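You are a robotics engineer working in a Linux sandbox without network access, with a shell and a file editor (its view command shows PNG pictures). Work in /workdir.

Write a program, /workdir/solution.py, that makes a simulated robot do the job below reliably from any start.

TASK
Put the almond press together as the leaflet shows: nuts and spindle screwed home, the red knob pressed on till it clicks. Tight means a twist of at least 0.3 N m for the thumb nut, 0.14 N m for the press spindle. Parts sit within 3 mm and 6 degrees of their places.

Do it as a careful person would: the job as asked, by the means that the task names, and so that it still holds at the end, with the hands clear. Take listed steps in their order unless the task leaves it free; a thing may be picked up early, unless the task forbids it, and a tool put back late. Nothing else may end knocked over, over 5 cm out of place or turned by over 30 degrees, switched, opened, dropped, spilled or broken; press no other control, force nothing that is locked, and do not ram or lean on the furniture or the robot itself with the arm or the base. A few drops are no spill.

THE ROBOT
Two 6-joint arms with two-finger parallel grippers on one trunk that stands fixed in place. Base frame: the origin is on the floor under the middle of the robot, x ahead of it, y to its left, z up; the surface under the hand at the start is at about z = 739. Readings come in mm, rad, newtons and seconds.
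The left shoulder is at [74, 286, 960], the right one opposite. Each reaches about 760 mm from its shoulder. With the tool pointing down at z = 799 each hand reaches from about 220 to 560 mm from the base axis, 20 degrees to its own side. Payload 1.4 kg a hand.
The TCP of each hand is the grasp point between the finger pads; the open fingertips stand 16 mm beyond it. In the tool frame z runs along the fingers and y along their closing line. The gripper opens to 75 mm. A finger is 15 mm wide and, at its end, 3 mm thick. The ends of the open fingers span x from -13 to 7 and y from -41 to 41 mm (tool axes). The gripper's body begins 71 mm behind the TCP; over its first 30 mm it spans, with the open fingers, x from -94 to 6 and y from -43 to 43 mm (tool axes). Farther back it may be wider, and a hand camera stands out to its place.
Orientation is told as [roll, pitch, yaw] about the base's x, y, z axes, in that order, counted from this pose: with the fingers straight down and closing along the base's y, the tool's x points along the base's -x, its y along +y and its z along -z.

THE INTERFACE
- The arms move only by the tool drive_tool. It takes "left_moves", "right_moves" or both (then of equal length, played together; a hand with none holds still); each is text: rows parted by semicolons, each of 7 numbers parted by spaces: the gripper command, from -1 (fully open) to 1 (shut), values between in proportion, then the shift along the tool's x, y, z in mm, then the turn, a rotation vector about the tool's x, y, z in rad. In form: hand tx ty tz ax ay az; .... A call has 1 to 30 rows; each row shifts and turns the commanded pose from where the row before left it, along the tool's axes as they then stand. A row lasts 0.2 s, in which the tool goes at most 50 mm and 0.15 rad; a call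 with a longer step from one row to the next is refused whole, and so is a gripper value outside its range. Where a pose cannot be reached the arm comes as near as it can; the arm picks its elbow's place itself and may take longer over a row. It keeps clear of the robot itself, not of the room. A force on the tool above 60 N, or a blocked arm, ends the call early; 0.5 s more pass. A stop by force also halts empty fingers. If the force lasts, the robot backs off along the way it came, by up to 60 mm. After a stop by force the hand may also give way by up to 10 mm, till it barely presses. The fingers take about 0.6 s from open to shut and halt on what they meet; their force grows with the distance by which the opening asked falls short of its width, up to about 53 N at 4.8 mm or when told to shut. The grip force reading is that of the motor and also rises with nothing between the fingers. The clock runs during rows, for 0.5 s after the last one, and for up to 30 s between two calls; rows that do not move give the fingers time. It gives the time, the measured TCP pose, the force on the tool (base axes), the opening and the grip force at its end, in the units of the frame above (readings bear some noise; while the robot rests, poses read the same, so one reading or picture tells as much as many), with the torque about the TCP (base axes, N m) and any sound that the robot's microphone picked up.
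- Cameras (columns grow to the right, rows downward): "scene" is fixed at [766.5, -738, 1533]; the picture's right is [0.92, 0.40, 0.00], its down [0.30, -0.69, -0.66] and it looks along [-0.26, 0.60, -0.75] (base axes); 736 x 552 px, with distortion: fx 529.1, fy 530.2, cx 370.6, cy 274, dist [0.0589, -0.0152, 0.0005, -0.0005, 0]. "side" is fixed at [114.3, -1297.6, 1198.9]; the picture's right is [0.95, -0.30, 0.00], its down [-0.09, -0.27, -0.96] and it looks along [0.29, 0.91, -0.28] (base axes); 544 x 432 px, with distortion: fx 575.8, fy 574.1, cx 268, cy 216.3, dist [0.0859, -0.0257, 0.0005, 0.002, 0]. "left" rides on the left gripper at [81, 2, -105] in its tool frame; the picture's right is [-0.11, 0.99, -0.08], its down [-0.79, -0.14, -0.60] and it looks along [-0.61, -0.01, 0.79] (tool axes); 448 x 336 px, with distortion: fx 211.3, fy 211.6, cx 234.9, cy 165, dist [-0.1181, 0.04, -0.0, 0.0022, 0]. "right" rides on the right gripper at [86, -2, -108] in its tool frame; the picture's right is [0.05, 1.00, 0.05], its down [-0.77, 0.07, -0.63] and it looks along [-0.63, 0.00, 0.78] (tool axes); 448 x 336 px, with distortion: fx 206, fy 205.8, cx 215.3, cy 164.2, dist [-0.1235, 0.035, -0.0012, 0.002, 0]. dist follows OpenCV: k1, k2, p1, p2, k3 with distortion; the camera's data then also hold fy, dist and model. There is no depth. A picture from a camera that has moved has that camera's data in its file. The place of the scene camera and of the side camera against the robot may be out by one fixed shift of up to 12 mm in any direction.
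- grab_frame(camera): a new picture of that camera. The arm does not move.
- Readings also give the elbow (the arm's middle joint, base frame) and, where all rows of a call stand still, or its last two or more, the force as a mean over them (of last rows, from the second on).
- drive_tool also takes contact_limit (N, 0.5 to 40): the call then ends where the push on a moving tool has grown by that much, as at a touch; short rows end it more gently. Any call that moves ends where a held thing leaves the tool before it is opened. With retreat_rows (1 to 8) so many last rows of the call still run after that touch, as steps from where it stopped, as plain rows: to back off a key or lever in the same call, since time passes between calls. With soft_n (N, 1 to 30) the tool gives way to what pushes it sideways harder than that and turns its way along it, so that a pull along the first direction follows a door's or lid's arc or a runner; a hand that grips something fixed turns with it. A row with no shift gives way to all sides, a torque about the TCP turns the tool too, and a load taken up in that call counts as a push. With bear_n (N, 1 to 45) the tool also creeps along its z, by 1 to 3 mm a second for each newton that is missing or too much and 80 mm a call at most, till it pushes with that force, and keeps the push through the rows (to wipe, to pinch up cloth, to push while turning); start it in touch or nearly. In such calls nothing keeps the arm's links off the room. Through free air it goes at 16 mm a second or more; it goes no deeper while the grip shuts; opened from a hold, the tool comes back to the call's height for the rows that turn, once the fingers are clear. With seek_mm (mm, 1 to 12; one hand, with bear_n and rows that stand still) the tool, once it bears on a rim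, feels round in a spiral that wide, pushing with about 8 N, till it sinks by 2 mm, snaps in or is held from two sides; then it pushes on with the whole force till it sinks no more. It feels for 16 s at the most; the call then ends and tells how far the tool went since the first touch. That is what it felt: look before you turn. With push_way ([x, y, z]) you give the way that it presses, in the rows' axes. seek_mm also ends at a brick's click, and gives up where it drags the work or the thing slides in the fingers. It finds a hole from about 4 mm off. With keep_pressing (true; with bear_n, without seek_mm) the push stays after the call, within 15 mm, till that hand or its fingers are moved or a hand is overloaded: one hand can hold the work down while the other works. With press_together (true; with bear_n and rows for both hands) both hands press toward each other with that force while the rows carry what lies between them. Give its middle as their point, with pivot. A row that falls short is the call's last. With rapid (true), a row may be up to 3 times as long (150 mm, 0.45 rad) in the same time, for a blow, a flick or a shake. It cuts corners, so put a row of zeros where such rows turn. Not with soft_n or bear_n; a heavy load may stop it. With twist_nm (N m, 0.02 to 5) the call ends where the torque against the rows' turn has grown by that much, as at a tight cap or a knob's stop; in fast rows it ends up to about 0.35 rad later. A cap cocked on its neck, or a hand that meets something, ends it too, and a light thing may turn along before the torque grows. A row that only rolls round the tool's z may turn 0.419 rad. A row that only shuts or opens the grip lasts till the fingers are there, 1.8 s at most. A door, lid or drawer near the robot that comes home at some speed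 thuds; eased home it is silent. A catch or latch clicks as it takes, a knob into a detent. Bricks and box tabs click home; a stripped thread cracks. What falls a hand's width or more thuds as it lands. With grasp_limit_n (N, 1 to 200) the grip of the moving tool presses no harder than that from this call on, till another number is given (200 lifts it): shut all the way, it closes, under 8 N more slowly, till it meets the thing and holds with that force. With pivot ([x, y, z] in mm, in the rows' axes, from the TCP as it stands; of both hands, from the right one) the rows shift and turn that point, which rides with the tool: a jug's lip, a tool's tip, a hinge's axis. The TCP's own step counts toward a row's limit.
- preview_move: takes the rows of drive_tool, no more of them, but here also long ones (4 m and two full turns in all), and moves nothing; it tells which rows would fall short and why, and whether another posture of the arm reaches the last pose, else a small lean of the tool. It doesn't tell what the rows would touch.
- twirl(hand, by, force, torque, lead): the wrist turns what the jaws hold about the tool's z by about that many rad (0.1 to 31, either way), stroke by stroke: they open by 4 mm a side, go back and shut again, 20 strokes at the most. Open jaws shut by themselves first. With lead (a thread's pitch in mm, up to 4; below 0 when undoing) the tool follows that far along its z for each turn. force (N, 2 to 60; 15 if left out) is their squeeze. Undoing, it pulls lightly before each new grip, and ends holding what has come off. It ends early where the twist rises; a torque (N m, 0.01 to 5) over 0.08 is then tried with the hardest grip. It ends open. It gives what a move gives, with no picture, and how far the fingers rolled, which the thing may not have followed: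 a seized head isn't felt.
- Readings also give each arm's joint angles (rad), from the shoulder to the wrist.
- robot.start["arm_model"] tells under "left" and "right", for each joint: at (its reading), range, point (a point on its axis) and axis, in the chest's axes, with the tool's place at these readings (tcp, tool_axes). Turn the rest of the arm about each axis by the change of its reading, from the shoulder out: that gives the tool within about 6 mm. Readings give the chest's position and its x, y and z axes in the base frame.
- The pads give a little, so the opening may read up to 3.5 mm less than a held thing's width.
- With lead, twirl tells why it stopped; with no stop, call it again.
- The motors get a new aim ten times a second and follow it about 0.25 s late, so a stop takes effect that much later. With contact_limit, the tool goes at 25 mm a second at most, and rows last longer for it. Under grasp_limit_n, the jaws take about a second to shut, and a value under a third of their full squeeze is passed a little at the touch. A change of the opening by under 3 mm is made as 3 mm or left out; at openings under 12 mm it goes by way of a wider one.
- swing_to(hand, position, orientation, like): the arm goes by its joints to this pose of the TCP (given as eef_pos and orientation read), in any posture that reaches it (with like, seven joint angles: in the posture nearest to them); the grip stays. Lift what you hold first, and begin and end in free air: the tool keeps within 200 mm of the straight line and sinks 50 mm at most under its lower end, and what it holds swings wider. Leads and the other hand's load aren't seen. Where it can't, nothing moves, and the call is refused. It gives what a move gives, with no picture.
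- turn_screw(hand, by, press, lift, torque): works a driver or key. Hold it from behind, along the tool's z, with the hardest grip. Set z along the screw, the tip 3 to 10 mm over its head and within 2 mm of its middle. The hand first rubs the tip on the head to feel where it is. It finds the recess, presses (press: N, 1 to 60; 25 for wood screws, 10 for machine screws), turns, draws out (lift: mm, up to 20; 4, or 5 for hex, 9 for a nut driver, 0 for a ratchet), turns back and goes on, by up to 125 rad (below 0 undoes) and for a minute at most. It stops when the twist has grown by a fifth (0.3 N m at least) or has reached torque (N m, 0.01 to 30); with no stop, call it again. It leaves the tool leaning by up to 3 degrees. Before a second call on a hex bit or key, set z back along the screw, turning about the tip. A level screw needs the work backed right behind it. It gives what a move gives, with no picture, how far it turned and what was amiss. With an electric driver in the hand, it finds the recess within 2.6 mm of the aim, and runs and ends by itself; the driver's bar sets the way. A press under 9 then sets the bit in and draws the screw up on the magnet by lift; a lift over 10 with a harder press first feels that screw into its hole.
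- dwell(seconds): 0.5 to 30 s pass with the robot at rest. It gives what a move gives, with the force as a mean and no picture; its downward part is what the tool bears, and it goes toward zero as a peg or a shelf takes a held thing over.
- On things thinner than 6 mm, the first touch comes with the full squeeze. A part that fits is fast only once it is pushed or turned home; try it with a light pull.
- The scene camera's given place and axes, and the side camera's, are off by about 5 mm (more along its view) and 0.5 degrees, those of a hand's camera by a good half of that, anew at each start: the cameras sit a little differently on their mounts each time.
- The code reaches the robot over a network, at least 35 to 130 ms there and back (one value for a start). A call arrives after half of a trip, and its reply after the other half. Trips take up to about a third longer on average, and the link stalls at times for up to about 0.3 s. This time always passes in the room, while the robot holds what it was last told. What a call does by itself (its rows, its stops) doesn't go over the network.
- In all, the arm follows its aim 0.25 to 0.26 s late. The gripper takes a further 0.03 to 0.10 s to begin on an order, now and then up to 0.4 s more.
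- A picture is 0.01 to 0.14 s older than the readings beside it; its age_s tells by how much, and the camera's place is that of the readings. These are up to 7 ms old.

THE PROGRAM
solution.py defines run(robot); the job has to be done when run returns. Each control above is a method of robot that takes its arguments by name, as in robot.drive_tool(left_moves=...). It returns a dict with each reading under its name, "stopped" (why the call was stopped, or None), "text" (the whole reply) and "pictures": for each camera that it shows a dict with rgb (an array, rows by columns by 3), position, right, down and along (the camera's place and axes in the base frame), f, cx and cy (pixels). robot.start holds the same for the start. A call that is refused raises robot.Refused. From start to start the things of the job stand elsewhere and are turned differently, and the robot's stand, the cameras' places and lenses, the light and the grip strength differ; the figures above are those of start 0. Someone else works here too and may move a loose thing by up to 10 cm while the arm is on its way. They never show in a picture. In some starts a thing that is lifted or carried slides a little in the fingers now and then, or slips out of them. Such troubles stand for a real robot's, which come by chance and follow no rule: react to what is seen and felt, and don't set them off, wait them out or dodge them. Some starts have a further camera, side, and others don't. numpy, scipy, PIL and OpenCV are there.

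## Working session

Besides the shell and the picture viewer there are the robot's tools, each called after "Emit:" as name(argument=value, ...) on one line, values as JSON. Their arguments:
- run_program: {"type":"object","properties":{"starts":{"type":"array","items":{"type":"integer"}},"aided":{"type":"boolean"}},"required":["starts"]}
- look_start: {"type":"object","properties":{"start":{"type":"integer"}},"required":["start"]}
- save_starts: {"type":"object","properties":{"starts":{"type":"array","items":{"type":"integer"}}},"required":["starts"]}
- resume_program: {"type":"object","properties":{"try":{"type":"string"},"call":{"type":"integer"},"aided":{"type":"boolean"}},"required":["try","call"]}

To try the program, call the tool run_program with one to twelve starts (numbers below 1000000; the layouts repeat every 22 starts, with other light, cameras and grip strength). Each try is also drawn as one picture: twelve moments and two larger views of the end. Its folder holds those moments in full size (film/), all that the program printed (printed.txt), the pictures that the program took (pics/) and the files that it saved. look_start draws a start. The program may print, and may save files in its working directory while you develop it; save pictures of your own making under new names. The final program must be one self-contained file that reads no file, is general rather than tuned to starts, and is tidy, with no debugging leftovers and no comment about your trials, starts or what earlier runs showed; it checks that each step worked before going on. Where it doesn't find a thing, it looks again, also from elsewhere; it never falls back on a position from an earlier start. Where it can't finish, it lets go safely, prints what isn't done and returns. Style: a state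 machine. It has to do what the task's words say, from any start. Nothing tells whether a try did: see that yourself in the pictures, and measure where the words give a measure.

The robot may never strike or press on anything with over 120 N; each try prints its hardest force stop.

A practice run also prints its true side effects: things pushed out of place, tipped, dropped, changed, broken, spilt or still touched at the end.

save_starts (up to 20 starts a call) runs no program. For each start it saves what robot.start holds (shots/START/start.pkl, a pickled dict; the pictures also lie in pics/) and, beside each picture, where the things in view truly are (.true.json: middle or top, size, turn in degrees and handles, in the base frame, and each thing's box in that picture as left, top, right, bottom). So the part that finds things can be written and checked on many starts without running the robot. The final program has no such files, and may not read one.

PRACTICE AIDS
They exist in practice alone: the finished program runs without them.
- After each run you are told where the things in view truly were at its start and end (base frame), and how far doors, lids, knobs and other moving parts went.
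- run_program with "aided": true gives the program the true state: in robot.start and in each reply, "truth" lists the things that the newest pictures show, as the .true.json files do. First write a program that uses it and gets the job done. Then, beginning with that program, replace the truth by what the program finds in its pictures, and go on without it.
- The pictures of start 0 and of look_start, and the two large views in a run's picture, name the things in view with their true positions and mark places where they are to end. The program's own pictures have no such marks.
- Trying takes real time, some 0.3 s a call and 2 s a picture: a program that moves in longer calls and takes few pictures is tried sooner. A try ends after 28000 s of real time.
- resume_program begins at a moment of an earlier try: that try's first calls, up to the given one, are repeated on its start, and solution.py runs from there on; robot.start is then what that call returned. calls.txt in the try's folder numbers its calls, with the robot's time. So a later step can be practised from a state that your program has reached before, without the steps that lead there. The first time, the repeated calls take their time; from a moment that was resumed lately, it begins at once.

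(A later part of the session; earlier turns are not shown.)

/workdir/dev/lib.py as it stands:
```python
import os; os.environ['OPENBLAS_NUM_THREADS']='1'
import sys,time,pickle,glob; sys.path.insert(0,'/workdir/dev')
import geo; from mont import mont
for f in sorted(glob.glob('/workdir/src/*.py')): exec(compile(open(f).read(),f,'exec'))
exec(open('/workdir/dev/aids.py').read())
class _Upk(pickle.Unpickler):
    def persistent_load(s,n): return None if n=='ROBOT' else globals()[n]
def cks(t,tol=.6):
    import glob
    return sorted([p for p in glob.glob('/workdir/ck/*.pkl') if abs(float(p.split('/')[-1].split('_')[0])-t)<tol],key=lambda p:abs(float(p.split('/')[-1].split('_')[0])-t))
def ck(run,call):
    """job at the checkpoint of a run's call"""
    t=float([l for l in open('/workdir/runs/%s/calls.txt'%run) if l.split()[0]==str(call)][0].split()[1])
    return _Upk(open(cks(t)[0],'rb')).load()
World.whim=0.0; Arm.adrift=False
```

Emit:
run_program(starts=[159,160,161,162])

```text
start 159: the program ran to its end; ended at 2053 s after 1048 calls; force stops 0; side effects: none; picture: runs/040_start159/film.png
truly, at the start (base frame, mm): press base middle [502.0, -216.0, 833.0], turned 64.0 degrees; catch cup middle [441.0, 117.0, 753.0], turned 74.0 degrees; cup strainer middle [387.0, -603.0, 747.0], turned -143.0 degrees; drip pan middle [607.0, -15.0, 746.0], turned 62.0 degrees; sieve plate middle [703.0, -413.0, 745.0], turned -81.0 degrees; pulp basket middle [635.0, 140.0, 763.0], turned -16.0 degrees; press ram middle [543.0, 138.0, 767.0], turned 159.0 degrees; thrust cap middle [451.0, -591.0, 742.0], turned 0.0 degrees; press yoke middle [322.0, -302.0, 745.0], turned -94.0 degrees; spacer tube middle [443.0, -391.0, 789.0], turned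 45.0 degrees; spacer tube middle [437.0, -452.0, 789.0], turned 133.0 degrees; press spindle middle [215.0, -466.0, 746.0], turned 157.0 degrees; press knob middle [492.0, 363.0, 743.0], turned 162.0 degrees; thumb nut middle [177.0, -568.0, 743.0], turned -132.0 degrees; thumb nut middle [376.0, -44.0, 743.0], turned -35.0 degrees; spindle holder middle [437.0, -452.0, 749.0], turned -95.0 degrees
truly, at the end (base frame, mm): press base middle [427.0, -175.0, 833.0], turned 66.0 degrees; catch cup middle [481.0, -199.0, 774.0], turned -19.0 degrees; cup strainer middle [480.0, -199.0, 789.0], turned -116.0 degrees; drip pan middle [415.0, -169.0, 817.0], turned 68.0 degrees; sieve plate middle [396.0, -163.0, 819.0], turned -75.0 degrees; pulp basket middle [397.0, -162.0, 842.0], turned -70.0 degrees; press ram middle [396.0, -162.0, 846.0], turned 125.0 degrees; thrust cap middle [396.0, -162.0, 876.0], turned 77.0 degrees; press yoke middle [397.0, -162.0, 913.0], turned 66.0 degrees; spacer tube middle [427.0, -95.0, 854.0], turned 95.0 degrees; spacer tube middle [367.0, -228.0, 854.0], turned 154.0 degrees; press spindle middle [397.0, -162.0, 924.0], turned -88.0 degrees; press knob middle [397.0, -162.0, 960.0], turned 98.0 degrees; thumb nut middle [426.0, -95.0, 925.0], turned 130.0 degrees; thumb nut middle [368.0, -229.0, 925.0], turned 160.0 degrees; spindle holder middle [437.0, -452.0, 749.0], turned -95.0 degrees

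start 160: the program ran to its end; ended at 1481 s after 788 calls; force stops 0; side effects: none; picture: runs/040_start160/film.png
truly, at the start (base frame, mm): press base middle [478.0, -173.0, 841.0], turned 127.0 degrees; catch cup middle [481.0, 237.0, 758.0], turned -57.0 degrees; cup strainer middle [565.0, 2.0, 752.0], turned 59.0 degrees; drip pan middle [332.0, 109.0, 751.0], turned 13.0 degrees; sieve plate middle [325.0, 290.0, 749.0], turned -169.0 degrees; pulp basket middle [482.0, 110.0, 768.0], turned -165.0 degrees; press ram middle [620.0, 137.0, 772.0], turned -65.0 degrees; thrust cap middle [392.0, -374.0, 746.0], turned -10.0 degrees; press yoke middle [464.0, -473.0, 749.0], turned 101.0 degrees; spacer tube middle [586.0, -366.0, 795.0], turned 20.0 degrees; spacer tube middle [588.0, -430.0, 795.0], turned 163.0 degrees; press spindle middle [363.0, -484.0, 750.0], turned -67.0 degrees; press knob middle [660.0, -296.0, 747.0], turned -90.0 degrees; thumb nut middle [379.0, -530.0, 747.0], turned 102.0 degrees; thumb nut middle [302.0, -390.0, 747.0], turned -47.0 degrees; spindle holder middle [588.0, -430.0, 754.0], turned -89.0 degrees
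truly, at the end (base frame, mm): press base middle [379.0, -134.0, 841.0], turned 136.0 degrees; catch cup middle [423.0, -90.0, 779.0], turned -36.0 degrees; cup strainer middle [424.0, -89.0, 795.0], turned 74.0 degrees; drip pan middle [369.0, -145.0, 824.0], turned 136.0 degrees; pulp basket middle [355.0, -159.0, 851.0], turned 148.0 degrees; press ram middle [354.0, -159.0, 855.0], turned -99.0 degrees; thrust cap middle [355.0, -159.0, 886.0], turned 25.0 degrees; press yoke middle [355.0, -159.0, 926.0], turned 136.0 degrees; spacer tube middle [301.0, -105.0, 864.0], turned 62.0 degrees; spacer tube middle [410.0, -212.0, 864.0], turned 178.0 degrees; press spindle middle [363.0, -484.0, 750.0], turned -66.0 degrees; press knob middle [660.0, -296.0, 747.0], turned -90.0 degrees; thumb nut middle [379.0, -530.0, 747.0], turned 102.0 degrees; thumb nut middle [410.0, -212.0, 938.0], turned -149.0 degrees
Not fitted: nut, spindle, knob. Last trouble: the nut is not to be seen.

start 161: the program ran to its end; ended at 1901 s after 1036 calls; force stops 0; side effects: none; picture: runs/040_start161/film.png
truly, at the start (base frame, mm): press base middle [422.0, -145.0, 843.0], turned -152.0 degrees; catch cup middle [316.0, 21.0, 758.0], turned 145.0 degrees; cup strainer middle [301.0, 95.0, 752.0], turned 62.0 degrees; drip pan middle [461.0, 81.0, 751.0], turned -180.0 degrees; sieve plate middle [235.0, 239.0, 750.0], turned -132.0 degrees; pulp basket middle [585.0, 23.0, 769.0], turned -44.0 degrees; press ram middle [426.0, 276.0, 773.0], turned -153.0 degrees; thrust cap middle [412.0, -545.0, 746.0], turned 127.0 degrees; press yoke middle [392.0, -416.0, 750.0], turned -154.0 degrees; spacer tube middle [596.0, -303.0, 797.0], turned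 -83.0 degrees; spacer tube middle [585.0, -367.0, 797.0], turned 131.0 degrees; press spindle middle [709.0, -239.0, 751.0], turned 53.0 degrees; press knob middle [763.0, -310.0, 747.0], turned 25.0 degrees; thumb nut middle [265.0, -177.0, 748.0], turned -162.0 degrees; thumb nut middle [303.0, -346.0, 748.0], turned -73.0 degrees; spindle holder middle [585.0, -367.0, 754.0], turned -100.0 degrees
truly, at the end (base frame, mm): press base middle [357.0, -150.0, 843.0], turned -146.0 degrees; catch cup middle [323.0, -99.0, 780.0], turned -171.0 degrees; cup strainer middle [324.0, -100.0, 796.0], turned 55.0 degrees; drip pan middle [364.0, -163.0, 826.0], turned -146.0 degrees; sieve plate middle [376.0, -179.0, 828.0], turned -118.0 degrees; pulp basket middle [376.0, -179.0, 853.0], turned -88.0 degrees; press ram middle [376.0, -180.0, 857.0], turned 153.0 degrees; thrust cap middle [376.0, -180.0, 888.0], turned -169.0 degrees; press yoke middle [378.0, -179.0, 929.0], turned -146.0 degrees; spacer tube middle [442.0, -135.0, 866.0], turned -57.0 degrees; spacer tube middle [313.0, -222.0, 866.0], turned 156.0 degrees; press spindle middle [378.0, -179.0, 940.0], turned -63.0 degrees; press knob middle [378.0, -179.0, 978.0], turned 60.0 degrees; thumb nut middle [441.0, -136.0, 941.0], turned -4.0 degrees; thumb nut middle [312.0, -222.0, 941.0], turned 72.0 degrees; spindle holder middle [585.0, -367.0, 754.0], turned -101.0 degrees

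start 162: the program ran to its end; ended at 2523 s after 1306 calls; force stops 0; side effects: none; picture: runs/040_start162/film.png
truly, at the start (base frame, mm): press base middle [620.0, 189.0, 833.0], turned 90.0 degrees; catch cup middle [477.0, 330.0, 751.0], turned 51.0 degrees; cup strainer middle [176.0, 527.0, 745.0], turned -36.0 degrees; drip pan middle [387.0, 190.0, 744.0], turned -51.0 degrees; sieve plate middle [372.0, -44.0, 742.0], turned -152.0 degrees; pulp basket middle [407.0, 592.0, 761.0], turned 108.0 degrees; press ram middle [428.0, 452.0, 765.0], turned -6.0 degrees; thrust cap middle [376.0, -174.0, 739.0], turned -179.0 degrees; press yoke middle [503.0, -145.0, 742.0], turned 124.0 degrees; spacer tube middle [579.0, 3.0, 788.0], turned 140.0 degrees; spacer tube middle [593.0, -58.0, 788.0], turned 139.0 degrees; press spindle middle [479.0, 25.0, 743.0], turned -110.0 degrees; press knob middle [416.0, -246.0, 740.0], turned -3.0 degrees; thumb nut middle [411.0, 21.0, 741.0], turned -141.0 degrees; thumb nut middle [277.0, 531.0, 741.0], turned -37.0 degrees; almond press leaflet middle [621.0, 543.0, 873.0], turned -78.0 degrees
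truly, at the end (base frame, mm): press base middle [422.0, 163.0, 833.0], turned 82.0 degrees; catch cup middle [483.0, 155.0, 772.0], turned 23.0 degrees; cup strainer middle [482.0, 156.0, 788.0], turned -83.0 degrees; drip pan middle [407.0, 165.0, 816.0], turned 80.0 degrees; sieve plate middle [388.0, 168.0, 819.0], turned -129.0 degrees; pulp basket middle [388.0, 168.0, 843.0], turned 17.0 degrees; press ram middle [387.0, 169.0, 846.0], turned -43.0 degrees; thrust cap middle [386.0, 169.0, 877.0], turned -136.0 degrees; press yoke middle [389.0, 168.0, 917.0], turned 82.0 degrees; spacer tube middle [399.0, 242.0, 856.0], turned 158.0 degrees; spacer tube middle [378.0, 94.0, 856.0], turned 167.0 degrees; press spindle middle [389.0, 168.0, 927.0], turned 17.0 degrees; press knob middle [389.0, 168.0, 965.0], turned 39.0 degrees; thumb nut middle [378.0, 93.0, 928.0], turned 51.0 degrees; thumb nut middle [398.0, 243.0, 928.0], turned 27.0 degrees; almond press leaflet middle [621.0, 543.0, 873.0], turned -78.0 degrees
```

```bash
cd /workdir; ls runs/040_start160 | head; ls runs/040_start160/pics | wc -l; tail -40 runs/040_start160/calls.txt | cut -c1-150; cat src/60_finding.py
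```

```text
calls.txt
film
film.png
pics
printed.txt
solution.py
552
749 1391.4 s drive_tool
750 1391.5 s grab_frame
751 1394.9 s drive_tool
752 1394.9 s grab_frame
753 1399.3 s drive_tool
754 1410.8 s grab_frame
755 1411.0 s grab_frame
756 1411.8 s swing_to
757 1414.3 s drive_tool
758 1414.4 s grab_frame
759 1420.2 s drive_tool
760 1420.2 s grab_frame
761 1425.0 s drive_tool
762 1425.1 s grab_frame
763 1428.1 s drive_tool
764 1428.1 s grab_frame
765 1431.1 s drive_tool
766 1431.2 s grab_frame
767 1434.8 s drive_tool
768 1435.5 s swing_to
769 1438.1 s drive_tool
770 1438.2 s grab_frame
771 1442.6 s drive_tool
772 1442.6 s grab_frame
773 1446.0 s drive_tool
774 1446.0 s grab_frame
775 1450.4 s drive_tool
776 1450.5 s grab_frame
777 1453.7 s drive_tool
778 1453.7 s grab_frame
779 1457.1 s drive_tool
780 1457.2 s grab_frame
781 1461.6 s drive_tool
782 1474.2 s swing_to
783 1475.0 s swing_to
784 1475.8 s swing_to
785 1476.5 s swing_to
786 1477.3 s swing_to
787 1478.1 s swing_to
788 1481.2 s drive_tool
# ---------------------------------------------------------------- finding things

CELL = 5.0
CELLS = np.stack(np.meshgrid(np.arange(80, 950, CELL), np.arange(-950, 850, CELL), indexing="ij"), -1)
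TABLE_WIDTH, TABLE_DEPTH = 1300.0, 700.0
TONE_WEIGHTS = np.float32([1, 3, 2])
CORE = (abs(CELLS - [480, -50]) < [200, 480]).all(-1)

# For each kind, the boldest and largest first: the height and the half sides (or the radius) of the patch that it
# makes when seen from above, and the bearings to try it at.
ALL_ROUND = np.arange(24) * PI / 12
PATCHES = {
    "knob": (10, [27], [0]), "pan": (12, [46], ALL_ROUND), "yoke": (10, [94, 16], ALL_ROUND[:12]),
    "base": (30, [100, 100], ALL_ROUND), "leaflet": (0, [215, 70], np.radians(np.arange(-99, -80, 3))),
    "strainer": (18, [27], [0]), "holder": (20, [92, 28], ALL_ROUND[:12]), "tube": (0, [], [0]),
    "ram": (12, [33], [0]), "nut": (10, [14], [0]), "cap": (8, [16], [0]), "sieve": (3, [38], [0]),
    "basket": (30, [42], [0]), "cup": (20, [28], [0]), "spindle": (10, [40, 13], ALL_ROUND)}
BOLD = ("knob", "pan", "yoke", "base", "strainer", "nut")
CRISPNESS = {"leaflet": -1, "base": -0.05, "cap": 0.2, "knob": 0.1, "pan": 0.1, "sieve": 0.12, "basket": 0.06}
SPINDLE_LYING = shift(z=10.7) @ pose(ry(math.radians(81.7))) @ shift(z=-40)
HOLDER_SEATS = [(x, 0, 4.8) for x in (-62.7, 0, 62.7)]


class View:
    """A picture with the readings that belong to it, for searching the table."""

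    def __init__(self, world, camera):
        self.world, self.reply, self.picture = world, world.reply, world.picture(camera)
        self.settled = camera == "scene"
        self.fix()

    def fix(self):
        """Takes the camera's pose as now believed, and tells the picture's tones from the table's."""
        self.camera, self.robot = self.world.cameras[self.picture.camera].T, self.world.robot_bodies()
        tones = np.log(self.picture.rgb) @ OPPONENT.T
        self.busy = cv2.GaussianBlur(norm(self.picture.slopes(1.0)[..., ::3]), (0, 0), 1.5)
        pixels, shows = self.cells(0)
        core = shows & CORE
        u, v = (pixels[core] if core.sum() > 100 else pixels[shows]).astype(int).T
        plain = self.busy[v, u] <= np.median(self.busy[v, u])
        self.tones = tones - np.median(tones[v[plain], u[plain]], axis=0)

    def screens(self):
        return self.robot + [thing.body() for thing in self.world.known()]

    def cells(self, height):
        """Where the cells of a level plane show in the picture, and which do so apart from all that is known."""
        picture = self.picture
        points = np.dstack([CELLS, np.full(CELLS.shape[:2], self.world.level + height)])
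        pixels = np.ascontiguousarray(picture.project(apply(inv(self.camera), points)), np.float32)
        grid = np.stack(np.meshgrid(*(np.arange(2, n + 3, 5) for n in picture.size)), -1)
        ranges = cast(self.screens(), self.camera[:3, 3], picture.rays(grid) @ self.camera[:3, :3].T, -9.0)[0]
        u, v = (np.clip(pixels, 0, picture.size - 1) // 5).astype(int).transpose(2, 0, 1)
        return pixels, picture.within(pixels, 2) & (ranges > 1e5).reshape(grid.shape[:2])[v, u]

    def oddness(self):
        """For each pixel, how unlike the bare table it is (0 to 1)."""
        return np.minimum(np.maximum(self.busy / 0.25, norm(self.tones * TONE_WEIGHTS)), 1)

    def likeness(self, stuff):
        """For each pixel, how much it looks like some stuff (0 to 1)."""
        tone = np.float32(TONES[stuff])
        if norm(tone) < 0.55:
            return self.oddness()
        share = self.tones @ tone / (tone @ tone)
        astray = norm(self.tones - share[..., None] * tone) / (0.25 + 0.5 * norm(self.tones))
        return np.clip(1.3 * share, 0, 1) * np.exp(-astray ** 2)


def overhead(views, height, measure):
    """A measure of the views' pixels, as a mean over the cells of a level plane, and which cells were seen."""
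    total, count = np.zeros((2, *CELLS.shape[:2]), np.float32)
    for view in views:
        pixels, shows = view.cells(height)
        total += shows * cv2.remap(measure(view), pixels, None, cv2.INTER_LINEAR)
        count += shows
    return total / np.maximum(count, 1), count > 0


class Top:
    """The table's top, from the straight steps in tone that its near edge and its ends make."""

    def __init__(self, views):
        oddness, seen = overhead(views, 0, View.oddness)
        tones = (overhead(views, 0, lambda view: view.tones @ weights)[0] for weights in np.diag(TONE_WEIGHTS))
        blurred = [ndimage.gaussian_filter(cells, 1.5) for cells in (1.0 * seen, *tones)]
        slopes = np.array(np.gradient(blurred[1:] / (blurred[0] + 1e-3), axis=(1, 2))) * ndimage.binary_erosion(seen)
        places = np.arange(-1100, 1100, CELL)

        def rises(across, chosen, slope_across, slope_along):
            edges = np.clip((slope_across - 2 * slope_along) / 0.03, 0, 1)
            edge, odd, count = (np.histogram(across[chosen], places, weights=cells[chosen])[0]
                                for cells in (edges, oddness, 1.0 * seen))
            outer, inner = (np.mean([np.roll(odd / np.maximum(count, 1), -k) for k in steps], axis=0)
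                            for steps in (range(1, 4), range(-9, -2)))
            return edge * (0.25 + np.maximum(outer - 1.5 * inner, 0))

        fits = []
        for yaw in np.radians(np.arange(-30, 31)):
            u, v = np.moveaxis(CELLS @ rz(yaw)[:2, :2], -1, 0)
            slope_u, slope_v = norm(np.einsum("dcxy,de->exyc", slopes, rz(yaw)[:2, :2]))
            near_rises = rises(-u, abs(v - v[CORE].mean()) < 550, slope_u, slope_v) * (abs(places[1:] + 220) < 120)
            near = -places[near_rises.argmax()]
            left, right = (rises(s * v, abs(u - near - 250) < 230, slope_v, slope_u) for s in (1, -1))
            widths = places[1:, None] + places[1:]
            ends = (left[:, None] + right) * (abs(widths - TABLE_WIDTH) < 0.05 * TABLE_WIDTH)
            i, j = np.unravel_index(ends.argmax(), ends.shape)
            fits.append((near_rises.max() + ends.max(), yaw, near, places[i], -places[j]))
        _, self.yaw, self.near, self.left, self.right = max(fits)

    def walls(self):
        """What may stand beyond the table's ends and its back."""
        back, high = self.near + TABLE_DEPTH, (0, 2000)
        spans = (((0, back), (self.left, self.left + 200)), ((self.near, back), (self.right - 250, self.right - 50)),
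                 ((back, back + 200), (self.right, self.left)))
        return [Body([box(TABLE, *span, high, False)], pose(rz(self.yaw))) for span in spans]

    def inside(self, points):
        """How far points lie within the top's edges."""
        u, v = np.moveaxis(np.asarray(points)[..., :2] @ rz(self.yaw)[:2, :2], -1, 0)
        return np.min([u - self.near, self.near + TABLE_DEPTH - u, self.left - v, v - self.right], axis=0)


def likely_poses(world, views, kind):
    """Poses on the table at which a patch of this kind's colour and size stands out most."""
    height, halves, yaws = PATCHES[kind]
    motley = kind == "base" and any(part.seat for part in world.things)
    like, seen = overhead(views, height, View.oddness if motley else lambda view: view.likeness(SHAPES[kind][0].stuff))
    n = round(norm(halves) / CELL) + 6
    around = CELL * np.stack(np.mgrid[-n:n + 1, -n:n + 1], -1)
    resting = {"spindle": SPINDLE_LYING, "leaflet": shift(y=20 - halves[-1])}.get(kind, np.eye(4))
    on_top = world.top.inside(CELLS) > -25
    if motley:  # a press that is half built has not got far from where it was last seen
        on_top &= norm(CELLS - world.the(kind).at[:2]) < 160
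    if kind == "leaflet":
        on_top, yaws = (world.top.inside(CELLS) > 100) & (world.top.inside(CELLS - [450, 0]) > 0), yaws + world.top.yaw
    for yaw in yaws:
        local = around @ rz(yaw)[:2, :2]
        beyond = norm(around) - halves if len(halves) == 1 else (abs(local) - halves).max(-1)
        inner, outer = np.float32(beyond <= 1), np.float32((beyond > 1) & (beyond < 27))
        if kind == "leaflet":
            outer *= local[..., 1] < -20
        like_in, like_out, seen_in, seen_out = (cv2.filter2D(np.float32(cells), -1, kernel / kernel.sum())
                                                for cells in (like, seen) for kernel in (inner, outer))
        merit = on_top * (like_in / (seen_in + 0.3) - (like_out + 0.02) / (seen_out + 0.05))
        for _ in range(8 if len(yaws) == 1 else 3 if kind == "spindle" or motley else 1):
            spot = CELLS[np.unravel_index(merit.argmax(), merit.shape)]
            yield merit.max(), pose(rz(yaw), [*spot, world.level]) @ resting
            merit[norm(CELLS - spot) < 35] = 0


class Guess:
    """A pose at which a thing might be, and how well the views bear it out."""

    def __init__(self, thing, T, views, patch=0.0, size=None):
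        self.thing, self.T, self.views, self.patch, self.merit = thing, T, views, patch, 0.0
        self.size = size or thing.scale.value[0]

    def outlines(self, view):
        """What ought to show in a view of the thing, and of the bold parts that are fitted on it."""
        own = Body(SHAPES[self.thing.kind], self.T, self.size)
        if not view.picture.within(view.picture.project(apply(inv(view.camera), own.middle)), -0.5 * own.extent):
            return []
        fitted = {part.body(self.T @ part.value): part.kind for part in view.world.things if part.parent is self.thing}
        outlines = [Outline(view.picture, view.camera, body, view.known + [b for b in (own, *fitted) if b is not body])
                    for body in (own, *fitted) if body is own or fitted[body] in BOLD]
        return [outline for outline in outlines if outline.border.sum() >= 6]

    def best_views(self, count):
        worth = {view: sum(o.border.sum() * o.shown ** 2 for o in self.outlines(view)) for view in self.views}
        return sorted(filter(worth.get, worth), key=worth.get, reverse=True)[:count]

    def improve(self, views, across, turn, growth, rng):
        """Takes the pose and size nearby that fit some views best."""
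        self.views, self.merit = views, 0.0
        outlines = [outline for view in views for outline in self.outlines(view)]
        if outlines:
            sigmas = np.array([across, across, 0, 0, 0, turn, growth])
            modes = np.diag(sigmas)[:, sigmas > 0]
            motions = [np.dstack([outline.motion(self.T[:3, 3]), outline.growth(self.T[:3, 3])]) @ modes
                       for outline in outlines]
            drawn = best_draw(outlines, motions, rng)
            self.T, self.size = nudge(self.T, modes[:6] @ drawn), self.size * (1 + modes[6] @ drawn)
            weights = np.array([outline.shown ** 2 for outline in outlines])
            merits = [outline.merit(motion @ drawn) for outline, motion in zip(outlines, motions)]
            self.merit = weights @ merits / (weights.sum() + 0.2) + 0.3 * self.patch
        return self


def find(world, thing, views, least):
    """Looks for a thing all over the table, and notes where it is if a guess has at `least` this merit."""
    rng, holder = world.rng, world.the("holder")
    turn, growth = (0.015, 0.04) if thing.kind == "leaflet" else (0.06 * (len(PATCHES[thing.kind][2]) > 1), 0)
    if thing.kind == "tube":
        likely, doubt = [(0.5, holder.point(*seat)) for seat in HOLDER_SEATS if holder.found], 2
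    else:
        likely, doubt = list(likely_poses(world, views, thing.kind)), 16 if turn else 7
    likely = [(patch, T) for patch, T in likely if patch > 0.03 and not overlaps(world, thing, T, -8)]
    likely = [(patch, T) for patch, T in likely if patch > 0.3 * max(patch for patch, _ in likely)]
    if not turn and thing.kind != "tube":
        likely += [(patch, pose(p=16 * heading(k * PI / 2)) @ T) for patch, T in likely[:2] for k in range(4)]
    if thing.kind in ("yoke", "holder", "leaflet"):
        boldest = sorted(likely, key=lambda pair: -pair[0])[:2]
        likely += [(patch, T @ shift(along)) for patch, T in boldest for along in (-90, -60, -30, 30, 60, 90)]
    for view in views:
        view.known = view.screens()
    guesses, chosen = [], {}
    for patch, T in likely:
        cell = tuple(thing.body(T).middle[:2] // 60)
        if cell not in chosen:
            chosen[cell] = Guess(thing, T, views).best_views(6)
        guess = Guess(thing, T, views, patch).improve(chosen[cell][:2], doubt, 1.5 * turn, growth, rng)
        guesses.append((guess, chosen[cell]))
    guesses = [pair for pair in guesses if not overlaps(world, thing, pair[0].T)]
    guesses = [guess.improve(shown, 2 + 100 * growth, turn / 3, growth / 2, rng)
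               for guess, shown in sorted(guesses, key=lambda pair: -pair[0].merit)[:5]]
    best = max(guesses, key=lambda guess: guess.merit, default=None)
    if best and thing.kind == "leaflet":
        best = slide_along(world, best)
    if best and thing.kind == "pan":
        best = turn_spout(world, best)
    if best and best.merit >= least + CRISPNESS.get(thing.kind, 0):
        thing.put(world.table, best.T, flat(60, turn))
        thing.found, thing.scale.value = True, np.array([best.size])
    return thing.found


def slide_along(world, best):
    """Tries the leaflet all along its foot and at several sizes, since its pictures' frames look like its edges."""
    def worth(guess):
        body = Body(SHAPES["leaflet"], guess.T, guess.size)
        return guess.merit - 0.15 * any(other.body().distance(body.skin()).min() < -8 for other in world.known())

    for step in (30, 22, 30, 14):
        guesses = [Guess(best.thing, best.T @ shift(k * step), best.views, best.patch, size)
                   for k in range(-6, 7) for size in (0.94, 1, 1.06)]
        best = max(best, *(guess.improve(guess.views, 8, 0.025, 0.015, world.rng) for guess in guesses), key=worth)
    return best


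def turn_spout(world, best):
    """Tries the pan's spout all the way round, since some views hide it."""
    guesses = [Guess(best.thing, T, best.views, best.patch) for T in best.T @ spins(36)]
    return max((guess.improve(guess.views, 2, 0.05, 0, world.rng) for guess in guesses), key=lambda guess: guess.merit)


def overlaps(world, thing, T, room=-2.0):
    body = thing.body(T)
    points = body.middle[None] if thing.kind in ("tube", "leaflet") else np.vstack([body.middle, body.skin()])
    return any(other.distance(points).min() < room or norm(other.middle - body.middle) < 25
               for other in (other.body() for other in world.known()))


def calibrate(world, views):
    """Fits the known things to the views, which tells how the cameras and the arms truly stand.

    Returns each thing's qualities of fit.
    """
    now, record = world.reply, collections.defaultdict(list)
    if any(view.settled for view in views if view.picture.camera != "scene"):
        world.belief.fade()  # the same pictures must not count twice
    for view in views:
        world.read(view.reply)
        arm = world.arms.get(view.picture.camera)
        if arm:
            world.fit(view.picture, [Finger(arm, s) for s in (-1, 1)])
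        before = world.belief.save()
        qualities = world.anchor(view.picture, roam=0 if view.settled else np.inf)
        weights = [3 if thing.kind == "base" else 1 for thing in qualities]
        if np.dot(weights, [quality - 0.5 for quality in qualities.values()]) < 0.6:
            world.belief.restore(before)
        else:
            view.settled = True
            for thing, quality in qualities.items():
                record[thing].append(quality)
    for view in views:
        world.read(view.reply)
        view.fix()
    world.read(now)
    return record


def weed(world, views):
    """Forgets the loose things that the views do not bear out."""
    for thing, qualities in calibrate(world, views).items():
        if thing.parent is world.table and np.mean(qualities) < 0.36:
            thing.found = False


def missing(world, kinds=tuple(PATCHES)):
    return [thing for kind in kinds for thing in world.all(kind) if not thing.found]


def make_out(world, views):
    """Finds the bold things in the fixed camera's views, sets the other views by them, and finds the rest."""
    def richness(view):
        shown = sum(Outline(view.picture, view.camera, thing.body(), view.robot).shown for thing in world.known())
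        return shown + 100 * (view.picture.camera == "scene")

    for cameras, kinds, least in (("scene", BOLD, 0.42), ("scene left right", PATCHES, 0.36),
                                  ("scene left right", PATCHES, 0.26)):
        if missing(world, kinds):
            world.top = Top([view for view in views if view.picture.camera != "side"])
            world.walls = world.top.walls()
            for nut in world.all("nut"):
                nut.found &= world.the("yoke").found  # the yoke's boss looks like a nut
            for thing in missing(world, kinds):
                find(world, thing, [view for view in views if view.picture.camera in cameras], least)
            weed(world, sorted(views, key=richness, reverse=True))
            if cameras == "scene" and world.the("pan").parent is world.table:
                world.the("pan").found = False  # one viewpoint does not tell how it is turned
```

View /workdir/runs/040_start160/film.png

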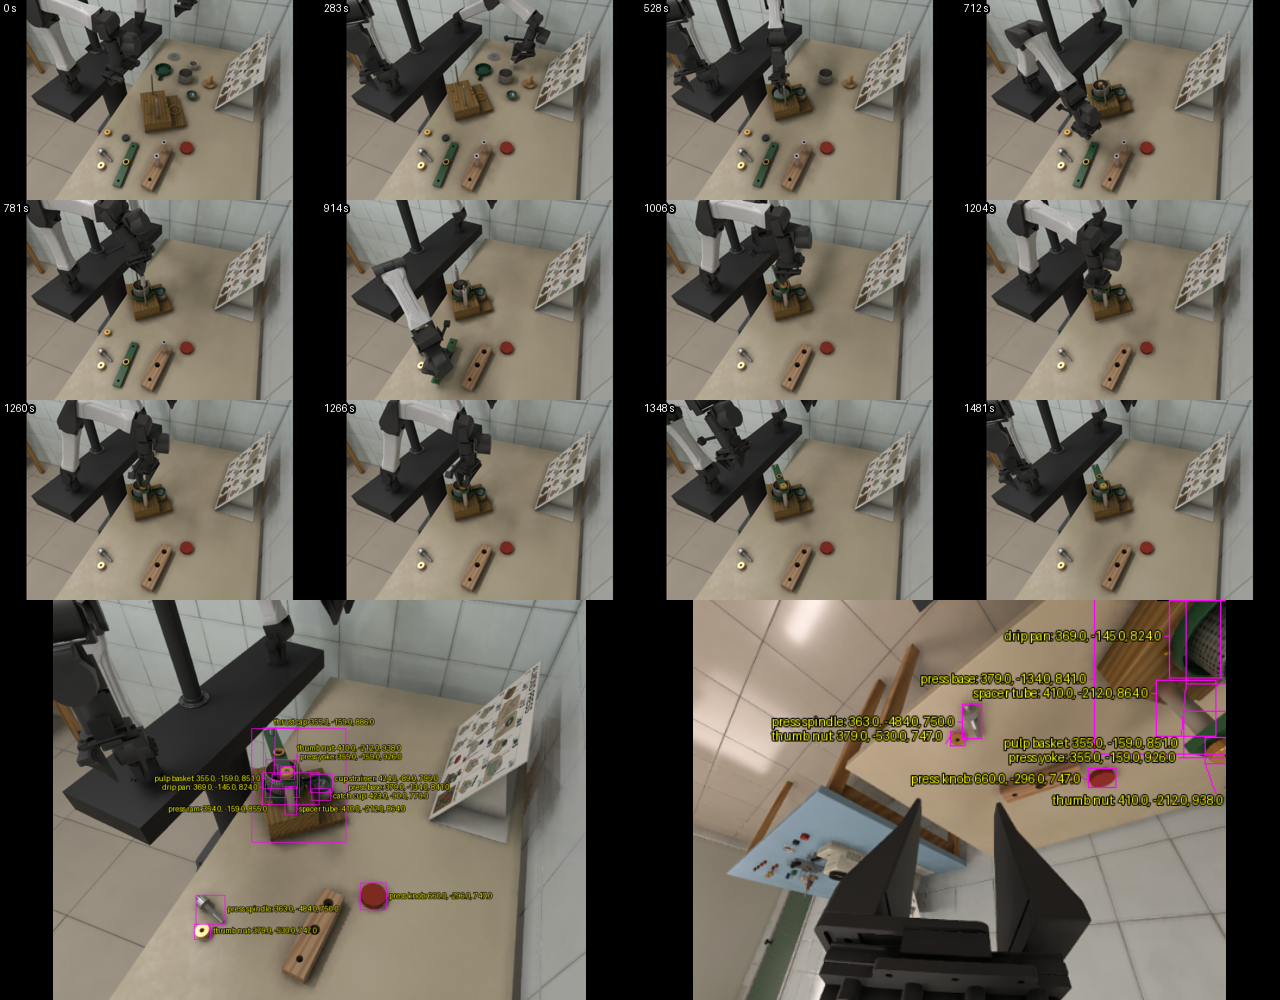

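```bash
cd /workdir && cat dev/x_job.py dev/t_find.py dev/x_survey.py; cat src/65_looking.py; ls runs/040_start160/pics | head -40 | tr '\n' ' '
```

```text
import sys,os,time,pickle,traceback,re; sys.path.insert(0,'/workdir/dev')
exec(open('/workdir/dev/aids.py').read())
np.set_printoptions(precision=1,suppress=True,linewidth=200)
USUAL=re.compile(r'^(t:|left_|right_|chest |left joints allow|right joints allow)')
class D: n=0; last=None; lastn=0; truth={}; pending=[]; w=None; f=None; depth=0; job=None; ov=True
def log(*a): print('%4d %5.0f'%(D.n,D.last['t']),' '*D.depth+' '.join(str(x) for x in a),file=D.f,flush=True)
SURVEY=[]
class Dev:
    def __init__(s,r): s.r=r; s.start=r.start; s.Refused=r.Refused
    def __getattr__(s,name):
        f=getattr(s.r,name)
        def g(**kw):
            if name!='grab_frame': flush()
            try: r=f(**kw)
            except s.Refused as e: log('REFUSED',name,e); raise
            D.n+=1
            if D.n<=30 and s.start['t']==0:
                SURVEY.append((name,kw,r))
                if D.n==30: pickle.dump([('start',{},s.start)]+SURVEY,open('log.pkl','wb')); SURVEY.clear()
            if name!='grab_frame':
                D.last,D.lastn=r,D.n
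                odd=[l for l in r['text'].splitlines() if l.strip() and not USUAL.match(l) and not ('out of reach' in l and 'grasp_limit_n' in kw)]
                if odd: log('[%s]'%name,' | '.join(odd)[:400])
            if r.get('truth'):
                new={}
                for t in r['truth']: new.setdefault(t['name'],[]).append(dict(t,n=D.n))
                for k,v in new.items(): D.truth[k]=v+[o for o in sorted(D.truth.get(k,[]),key=lambda o:-min(math.dist(o['centre'],x['centre']) for x in v))][:max(0,len(D.truth.get(k,[]))-len(v))]
            return r
        return g
def flush():
    for n,p in D.pending:
        if D.ov and D.w.known(): cv2.imwrite('ov%04d_%s.jpg'%(n,p.camera),overlay(D.w,p)[...,::-1])
    D.pending=[]
def key(r): return '%.1f_%s'%(r['t'],'_'.join('%.0f'%x for x in [*r['left_eef_pos'],*r['right_eef_pos']]))
def true_of(t):
    c=[x for v in D.truth.values() for x in v if KIND.get(x['name'])==t.kind]
    return min(c,key=lambda x:math.dist(x['centre'],centre(t))) if c else None
def err(t):
    x=true_of(t); return centre(t)-x['centre'] if x else np.full(3,np.nan)
def tell(t,ref=None):
    x=true_of(t); ref=ref or D.w.the('base')
    s='%s at %s lean %.1f'%(t.kind,t.at.round(),np.degrees(lean(t.T)))
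    if x: s+=' | relerr %s tilt %s yaw %s/%.0f%s'%(err(t)-(err(ref) if ref is not t else 0),x['tilt'],x['yaw'],np.degrees(bearing(t.T[:3,0])),'' if x['n']>=D.lastn else ' STALE')
    return s
class Pk(pickle.Pickler):
    def persistent_id(s,o):
        if isinstance(o,Dev): return 'ROBOT'
        if isinstance(o,type) and globals().get(o.__name__) is o and o.__module__==Job.__module__: return o.__name__
class Upk(pickle.Unpickler):
    def persistent_load(s,n): return D.robot if n=='ROBOT' else globals()[n]
def wrapf(owner,name,after=None,before=None):
    f=owner[name] if isinstance(owner,dict) else getattr(owner,name)
    def g(*a,**k):
        if before: log('>',name,before(*a,**k))
        D.depth+=1
        try: r=f(*a,**k)
        finally: D.depth-=1
        if after:
            try: log('<',name,after(r,*a,**k))
            except Exception as e: log('< hook failed',name,repr(e))
        return r
    g.__name__=name
    if isinstance(owner,dict): owner[name]=g
    else: setattr(owner,name,g)
_picture=World.picture
def picture(s,c):
    p=_picture(s,c); D.pending.append((D.n,p)); return p
World.picture=picture
def force(a): return 'F %s M %s'%(np.array(D.last[a.side+'_ft_force']),D.last[a.side+'_wrist_torque'])
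G=globals()
exec(open('/workdir/dev/hooks.py').read())
def run(robot):
    D.f=open('dev.log','w'); D.robot=R=Dev(robot); D.last=robot.start
    if robot.start['t']>0:
        import glob
        vec=lambda k:np.array([float(x) for x in k.split('_')]); me=vec(key(robot.start))
        path=min(glob.glob('/workdir/ck/*.pkl'),key=lambda p:norm((vec(p.split('/')[-1][:-4])-me)*[3,1,1,1,1,1,1]))
        job,D.n,D.truth=Upk(open(path,'rb')).load(); D.lastn=D.n; job.world.read(robot.start); log('RESUME',path,key(robot.start)); refresh(job)
    else: job=Job(R)
    D.w,D.job=job.world,job
    try:
        while job.state:
            flush(); w=job.world; w.reply={k:v for k,v in w.reply.items() if k!='pictures'}
            path='/workdir/ck/%s.pkl'%key(D.last)
            if D.n and not os.path.exists(path): Pk(open(path,'wb')).dump((job,D.lastn,D.truth))
            log('== %s %s (ck %d) cpu %.0f'%(job.state.__name__,job.thing.kind if job.thing else '',D.lastn,time.process_time()))
            if stop_at(job): break
            job.step()
    except Exception: log(traceback.format_exc()); print(traceback.format_exc()[-300:])
    for c in ('left','right','scene'): job.world.picture(c)
    flush(); log('END')
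    for t in job.world.known():
        if t.seat: log(tell(t),'seat off',t.at-t.seat.pose()[:3,3],true_of(t) and true_of(t)['foot_top_z'])
exec(open('/workdir/dev/lib.py').read())
RUNS=['008_start66']+[f'007_start{i}' for i in range(45,50)]+[f'008_start{i}' for i in range(72,79)]+[f'009_start{i}' for i in range(79,86)]
RUNS=dict(enumerate(RUNS)); RUNS.update({int(p.split('start')[1][:-8]):p.split('/')[-2] for p in sorted(glob.glob('/workdir/runs/*/log.pkl')) if p.split('/')[-2]>='024'})
class Fake:
    Refused=ValueError
    def grab_frame(s,camera): return s.next
def load(run):
    L=pickle.load(open(f'/workdir/runs/{run}/log.pkl','rb')); R=Fake(); R.start=L[0][2]; w=World(R); V=[]; TH=list(geo.truth(int(run.split('start')[1])%22))
    for n,k,r in L[1:]:
        if any(t['name']=='press spindle' for t in r.get('truth',[])): TH=[t for t in TH if t['name']!='press spindle']
        TH+=[t for t in r.get('truth',[]) if t['name'] not in [x['name'] for x in TH]]
        if n=='grab_frame':
            if 'pictures' not in r: break
            R.next=r; V.append(View(w,k['camera']))
        else: w.read(r)
    return w,V,TH
_find=find; GS=[]; _imp=Guess.improve
def imp(s,*a): _imp(s,*a); s.edge=s.merit-.3*s.patch; GS.append(s); return s
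Guess.improve=imp
OUT=[]
def yawerr(t,T):
    if t.kind!='spindle': return 0
    return abs((lambda a:(a+PI)%(2*PI)-PI)(bearing(T[:3,2])-np.radians([x for x in TH if x['name']=='press spindle'][0]['yaw'])))
def find(w,t,views,least):
    GS.clear(); r=_find(w,t,views,least); G=sorted(set(GS if t.kind=='leaflet' else GS[-5:]),key=lambda g:-g.merit)
    OUT.append((t.kind,least,len(views),r,[(norm(terr(t,TH,g.T)[:2]),getattr(g,'edge',0),g.patch,yawerr(t,g.T)) for g in G])); return r
if __name__=='__main__':
  for i in map(int,sys.argv[1:]):
    OUT=[]; t0=time.time(); w,V,TH=load(RUNS[i]); make_out(w,V)
    b=[t for t in TH if t['name']=='press base'][0]
    E=np.array([terr(t,TH) for t in w.known() if t.kind!='leaflet'] or [[0,0,0]])
    print(i,f'{time.time()-t0:.0f}s ds {w.size-sum(b["size"])/584:.3f} z {w.level-b["foot_top_z"][0]:.1f} err',np.nanmedian(E,0)[:2].round(),np.nanstd(E,0)[:2].round(1),'leaf',terr(w.the('leaflet'),TH)[:2].round(),'%.2f %.2f'%(w.the('leaflet').scale.value[0],max([g[1] for o in OUT if o[0]=='leaflet' for g in o[4]]+[0])),'missing',[t.kind for t in w.things if not t.found],'wrong',[t.kind for t in w.known() if norm(terr(t,TH))>30+40*(t.kind=='leaflet')],'top %.0f %.0f %.0f'%(np.degrees(w.top.yaw),w.top.near,w.top.left),flush=True)
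    w.robot=None
    for v in V: v.picture.slope_cache={}
    pickle.dump((w,V if i>30 else [],TH),open(f'/workdir/cache/d{i}.pkl','wb')); pickle.dump(OUT,open(f'/workdir/cache/o{i}.pkl','wb'))
import sys; sys.path.insert(0,'/workdir/dev')
from harness import Logged
def make_out(world,views): pass
class View:
    def __init__(s,world,camera): world.picture(camera)
def run(robot):
    R=Logged(robot); R.keep=True; w=World(R)
    for a in w.arms.values(): a.take_over()
    try: survey(w)
    finally: R.dump()
# ---------------------------------------------------------------- looking

# Where the left hand stands to see its side of the table: TCP, bearing and tilt. The right hand mirrors it.
TOUR = [((290, 280, 1015), 0.0, 0.05), ((300, 245, 1020), 1.2, 0.1), ((400, 270, 1050), 0.45, 0.4),
        ((390, 190, 1050), -0.35, 0.45), ((270, 150, 1015), -1.1, 0.05)]


def tour(arm, stray=0.0):
    """Views from the hand all over its side of the table, from places that stray by so many rad."""
    world, mirror, views = arm.world, np.sign(SHOULDER[arm.side][1]), []
    for place, toward, tilt in TOUR:
        q = inverse(arm.side, pose(hand_axes(mirror * toward, tilt), np.multiply(place, [1, mirror, 1])))
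        q = q + stray * world.rng.uniform(-1, 1, 6) * [0.5, 0, 0, 0.5, 0, 1]
        q = np.minimum(q, JOINT_HIGH + arm.value[OFFSET] - 0.02)
        if Space(arm).clearance(q[None])[0] > 15:
            travel(arm, q)
            views.append(View(world, arm.side))
    if arm.side == "right":
        travel(arm, tucked(1.15))
        views.append(View(world, "scene"))
    tuck(arm, 0)
    return views


def survey(world, stray=0.0):
    for arm in world.arms.values():
        tuck(arm, 0)
    views = [View(world, camera) for camera in world.fixed]
    for arm in world.arms.values():
        views += tour(arm, stray)
    make_out(world, views)


def vantage(arm, point, things=(), nearest=190.0, unlike=None):
    """Joint angles from which the hand's camera sees a point and some things well, or None.

    `unlike` is the place of another camera whose view this one is to cross.
    """
    world, count = arm.world, 1500
    draw = functools.partial(world.rng.uniform, size=count)
    toward = bearing(point - SHOULDER[arm.side]) + draw(-1.3, 1.3)
    slant, distance = draw(0.35, 1.3), draw(nearest, nearest + 330)
    sights = hand_axes(toward, slant)[:, :, 2]
    R = hand_axes(toward + draw(-0.45, 0.45), slant - draw(0.2, 0.5))
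    q = arm.solve(pose(R, point - distance[:, None] * sights - R @ arm.camera.value[:3, 3]))
    merit = 200 / distance * np.exp(-0.15 * q[:, 4] ** 2 - 0.08 * q[:, 5] ** 2)
    if unlike is not None:
        merit *= 0.3 + abs(np.sin(toward - bearing(point - unlike)))
    order = np.argsort(-np.nan_to_num(merit))
    order = order[roomy(arm, q[order])][:400]
    order = order[Space(arm).clearance(q[order], WIDE_OPEN) > 35][:40:4] if len(order) else order
    if not len(order):
        return None
    screens = [STAND, *(thing.body() for thing in world.known()), *world.other(arm).bodies()]

    def shown(i):
        camera = arm.tool_at(q[i]) @ arm.camera.value
        return np.prod([0.1 + Sighting(thing, arm.lens, camera, screens).outline.shown for thing in things])

    return q[max(order, key=lambda i: merit[i] * shown(i))]


def look_at(arm, point, things=(), **wishes):
    """Brings the hand's camera to bear on a point. False if it cannot."""
    q = vantage(arm, point, things, **wishes)
    path = None if q is None else route(arm, q)
    if path is not None:
        arm.asked = arm.asked if arm.held else WIDE_OPEN
        arm.follow(path, settle=3)
    return path is not None


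def measure(world, cameras, things):
    """Fits things in a new picture of each camera. Gives each thing's best quality."""
    best = dict.fromkeys(things, 0.0)
    for camera in cameras:
        for thing, quality in world.fit(world.picture(camera), things).items():
            best[thing] = max(best[thing], quality)
    return best


def still_there(world, camera, thing):
    """Measures a thing on the table anew, among its neighbours. False if it is not about where it was."""
    picture, turns = world.picture(camera), len(PATCHES[thing.kind][2]) > 1
    world.anchor(picture, but=[thing])
    quality = world.track(picture, thing, [flat(across, 0.015 * across * turns, 0.3) for across in (1.5, 7)])
    return quality is None or quality >= 0.45


def search(world, thing):
    """Looks for a thing that is not where it was: first about that place, then all over the table."""
    last = np.array([*thing.at[:2], world.level])
    thing.put(world.table, thing.T, np.zeros(6))
    for arm in world.arms.values():
        make_way(arm)
    thing.found = False
    views = [View(world, "scene")]
    arm = min(world.arms.values(), key=lambda arm: arm.reach(last))
    for _ in range(2):
        if look_at(arm, last, nearest=400, unlike=views[-1].camera[:3, 3]):
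            views.append(View(world, arm.side))
    weed(world, views)
    for lost in missing(world):
        find(world, lost, views, 0.3)
    weed(world, views)
    if missing(world):
        survey(world, stray=0.3)


def glance(world):
    """Looks for any loose thing that the fixed camera no longer shows where it was."""
    qualities = world.anchor(world.picture("scene"))
    doubtful = [thing for thing, quality in qualities.items() if quality < 0.28 and thing.parent is world.table]
    if doubtful:
        search(world, doubtful[0])
000_left.json 000_left.png 000_right.json 000_right.png 000_scene.json 000_scene.png 000_side.json 000_side.png 008_scene.json 008_scene.png 009_side.json 009_side.png 012_left.json 012_left.png 015_left.json 015_left.png 017_left.json 017_left.png 020_left.json 020_left.png 022_left.json 022_left.png 027_right.json 027_right.png 030_right.json 030_right.png 032_right.json 032_right.png 035_right.json 035_right.png 037_right.json 037_right.png 040_scene.json 040_scene.png 044_scene.json 044_scene.png 045_side.json 045_side.png 048_left.json 048_left.png 
```

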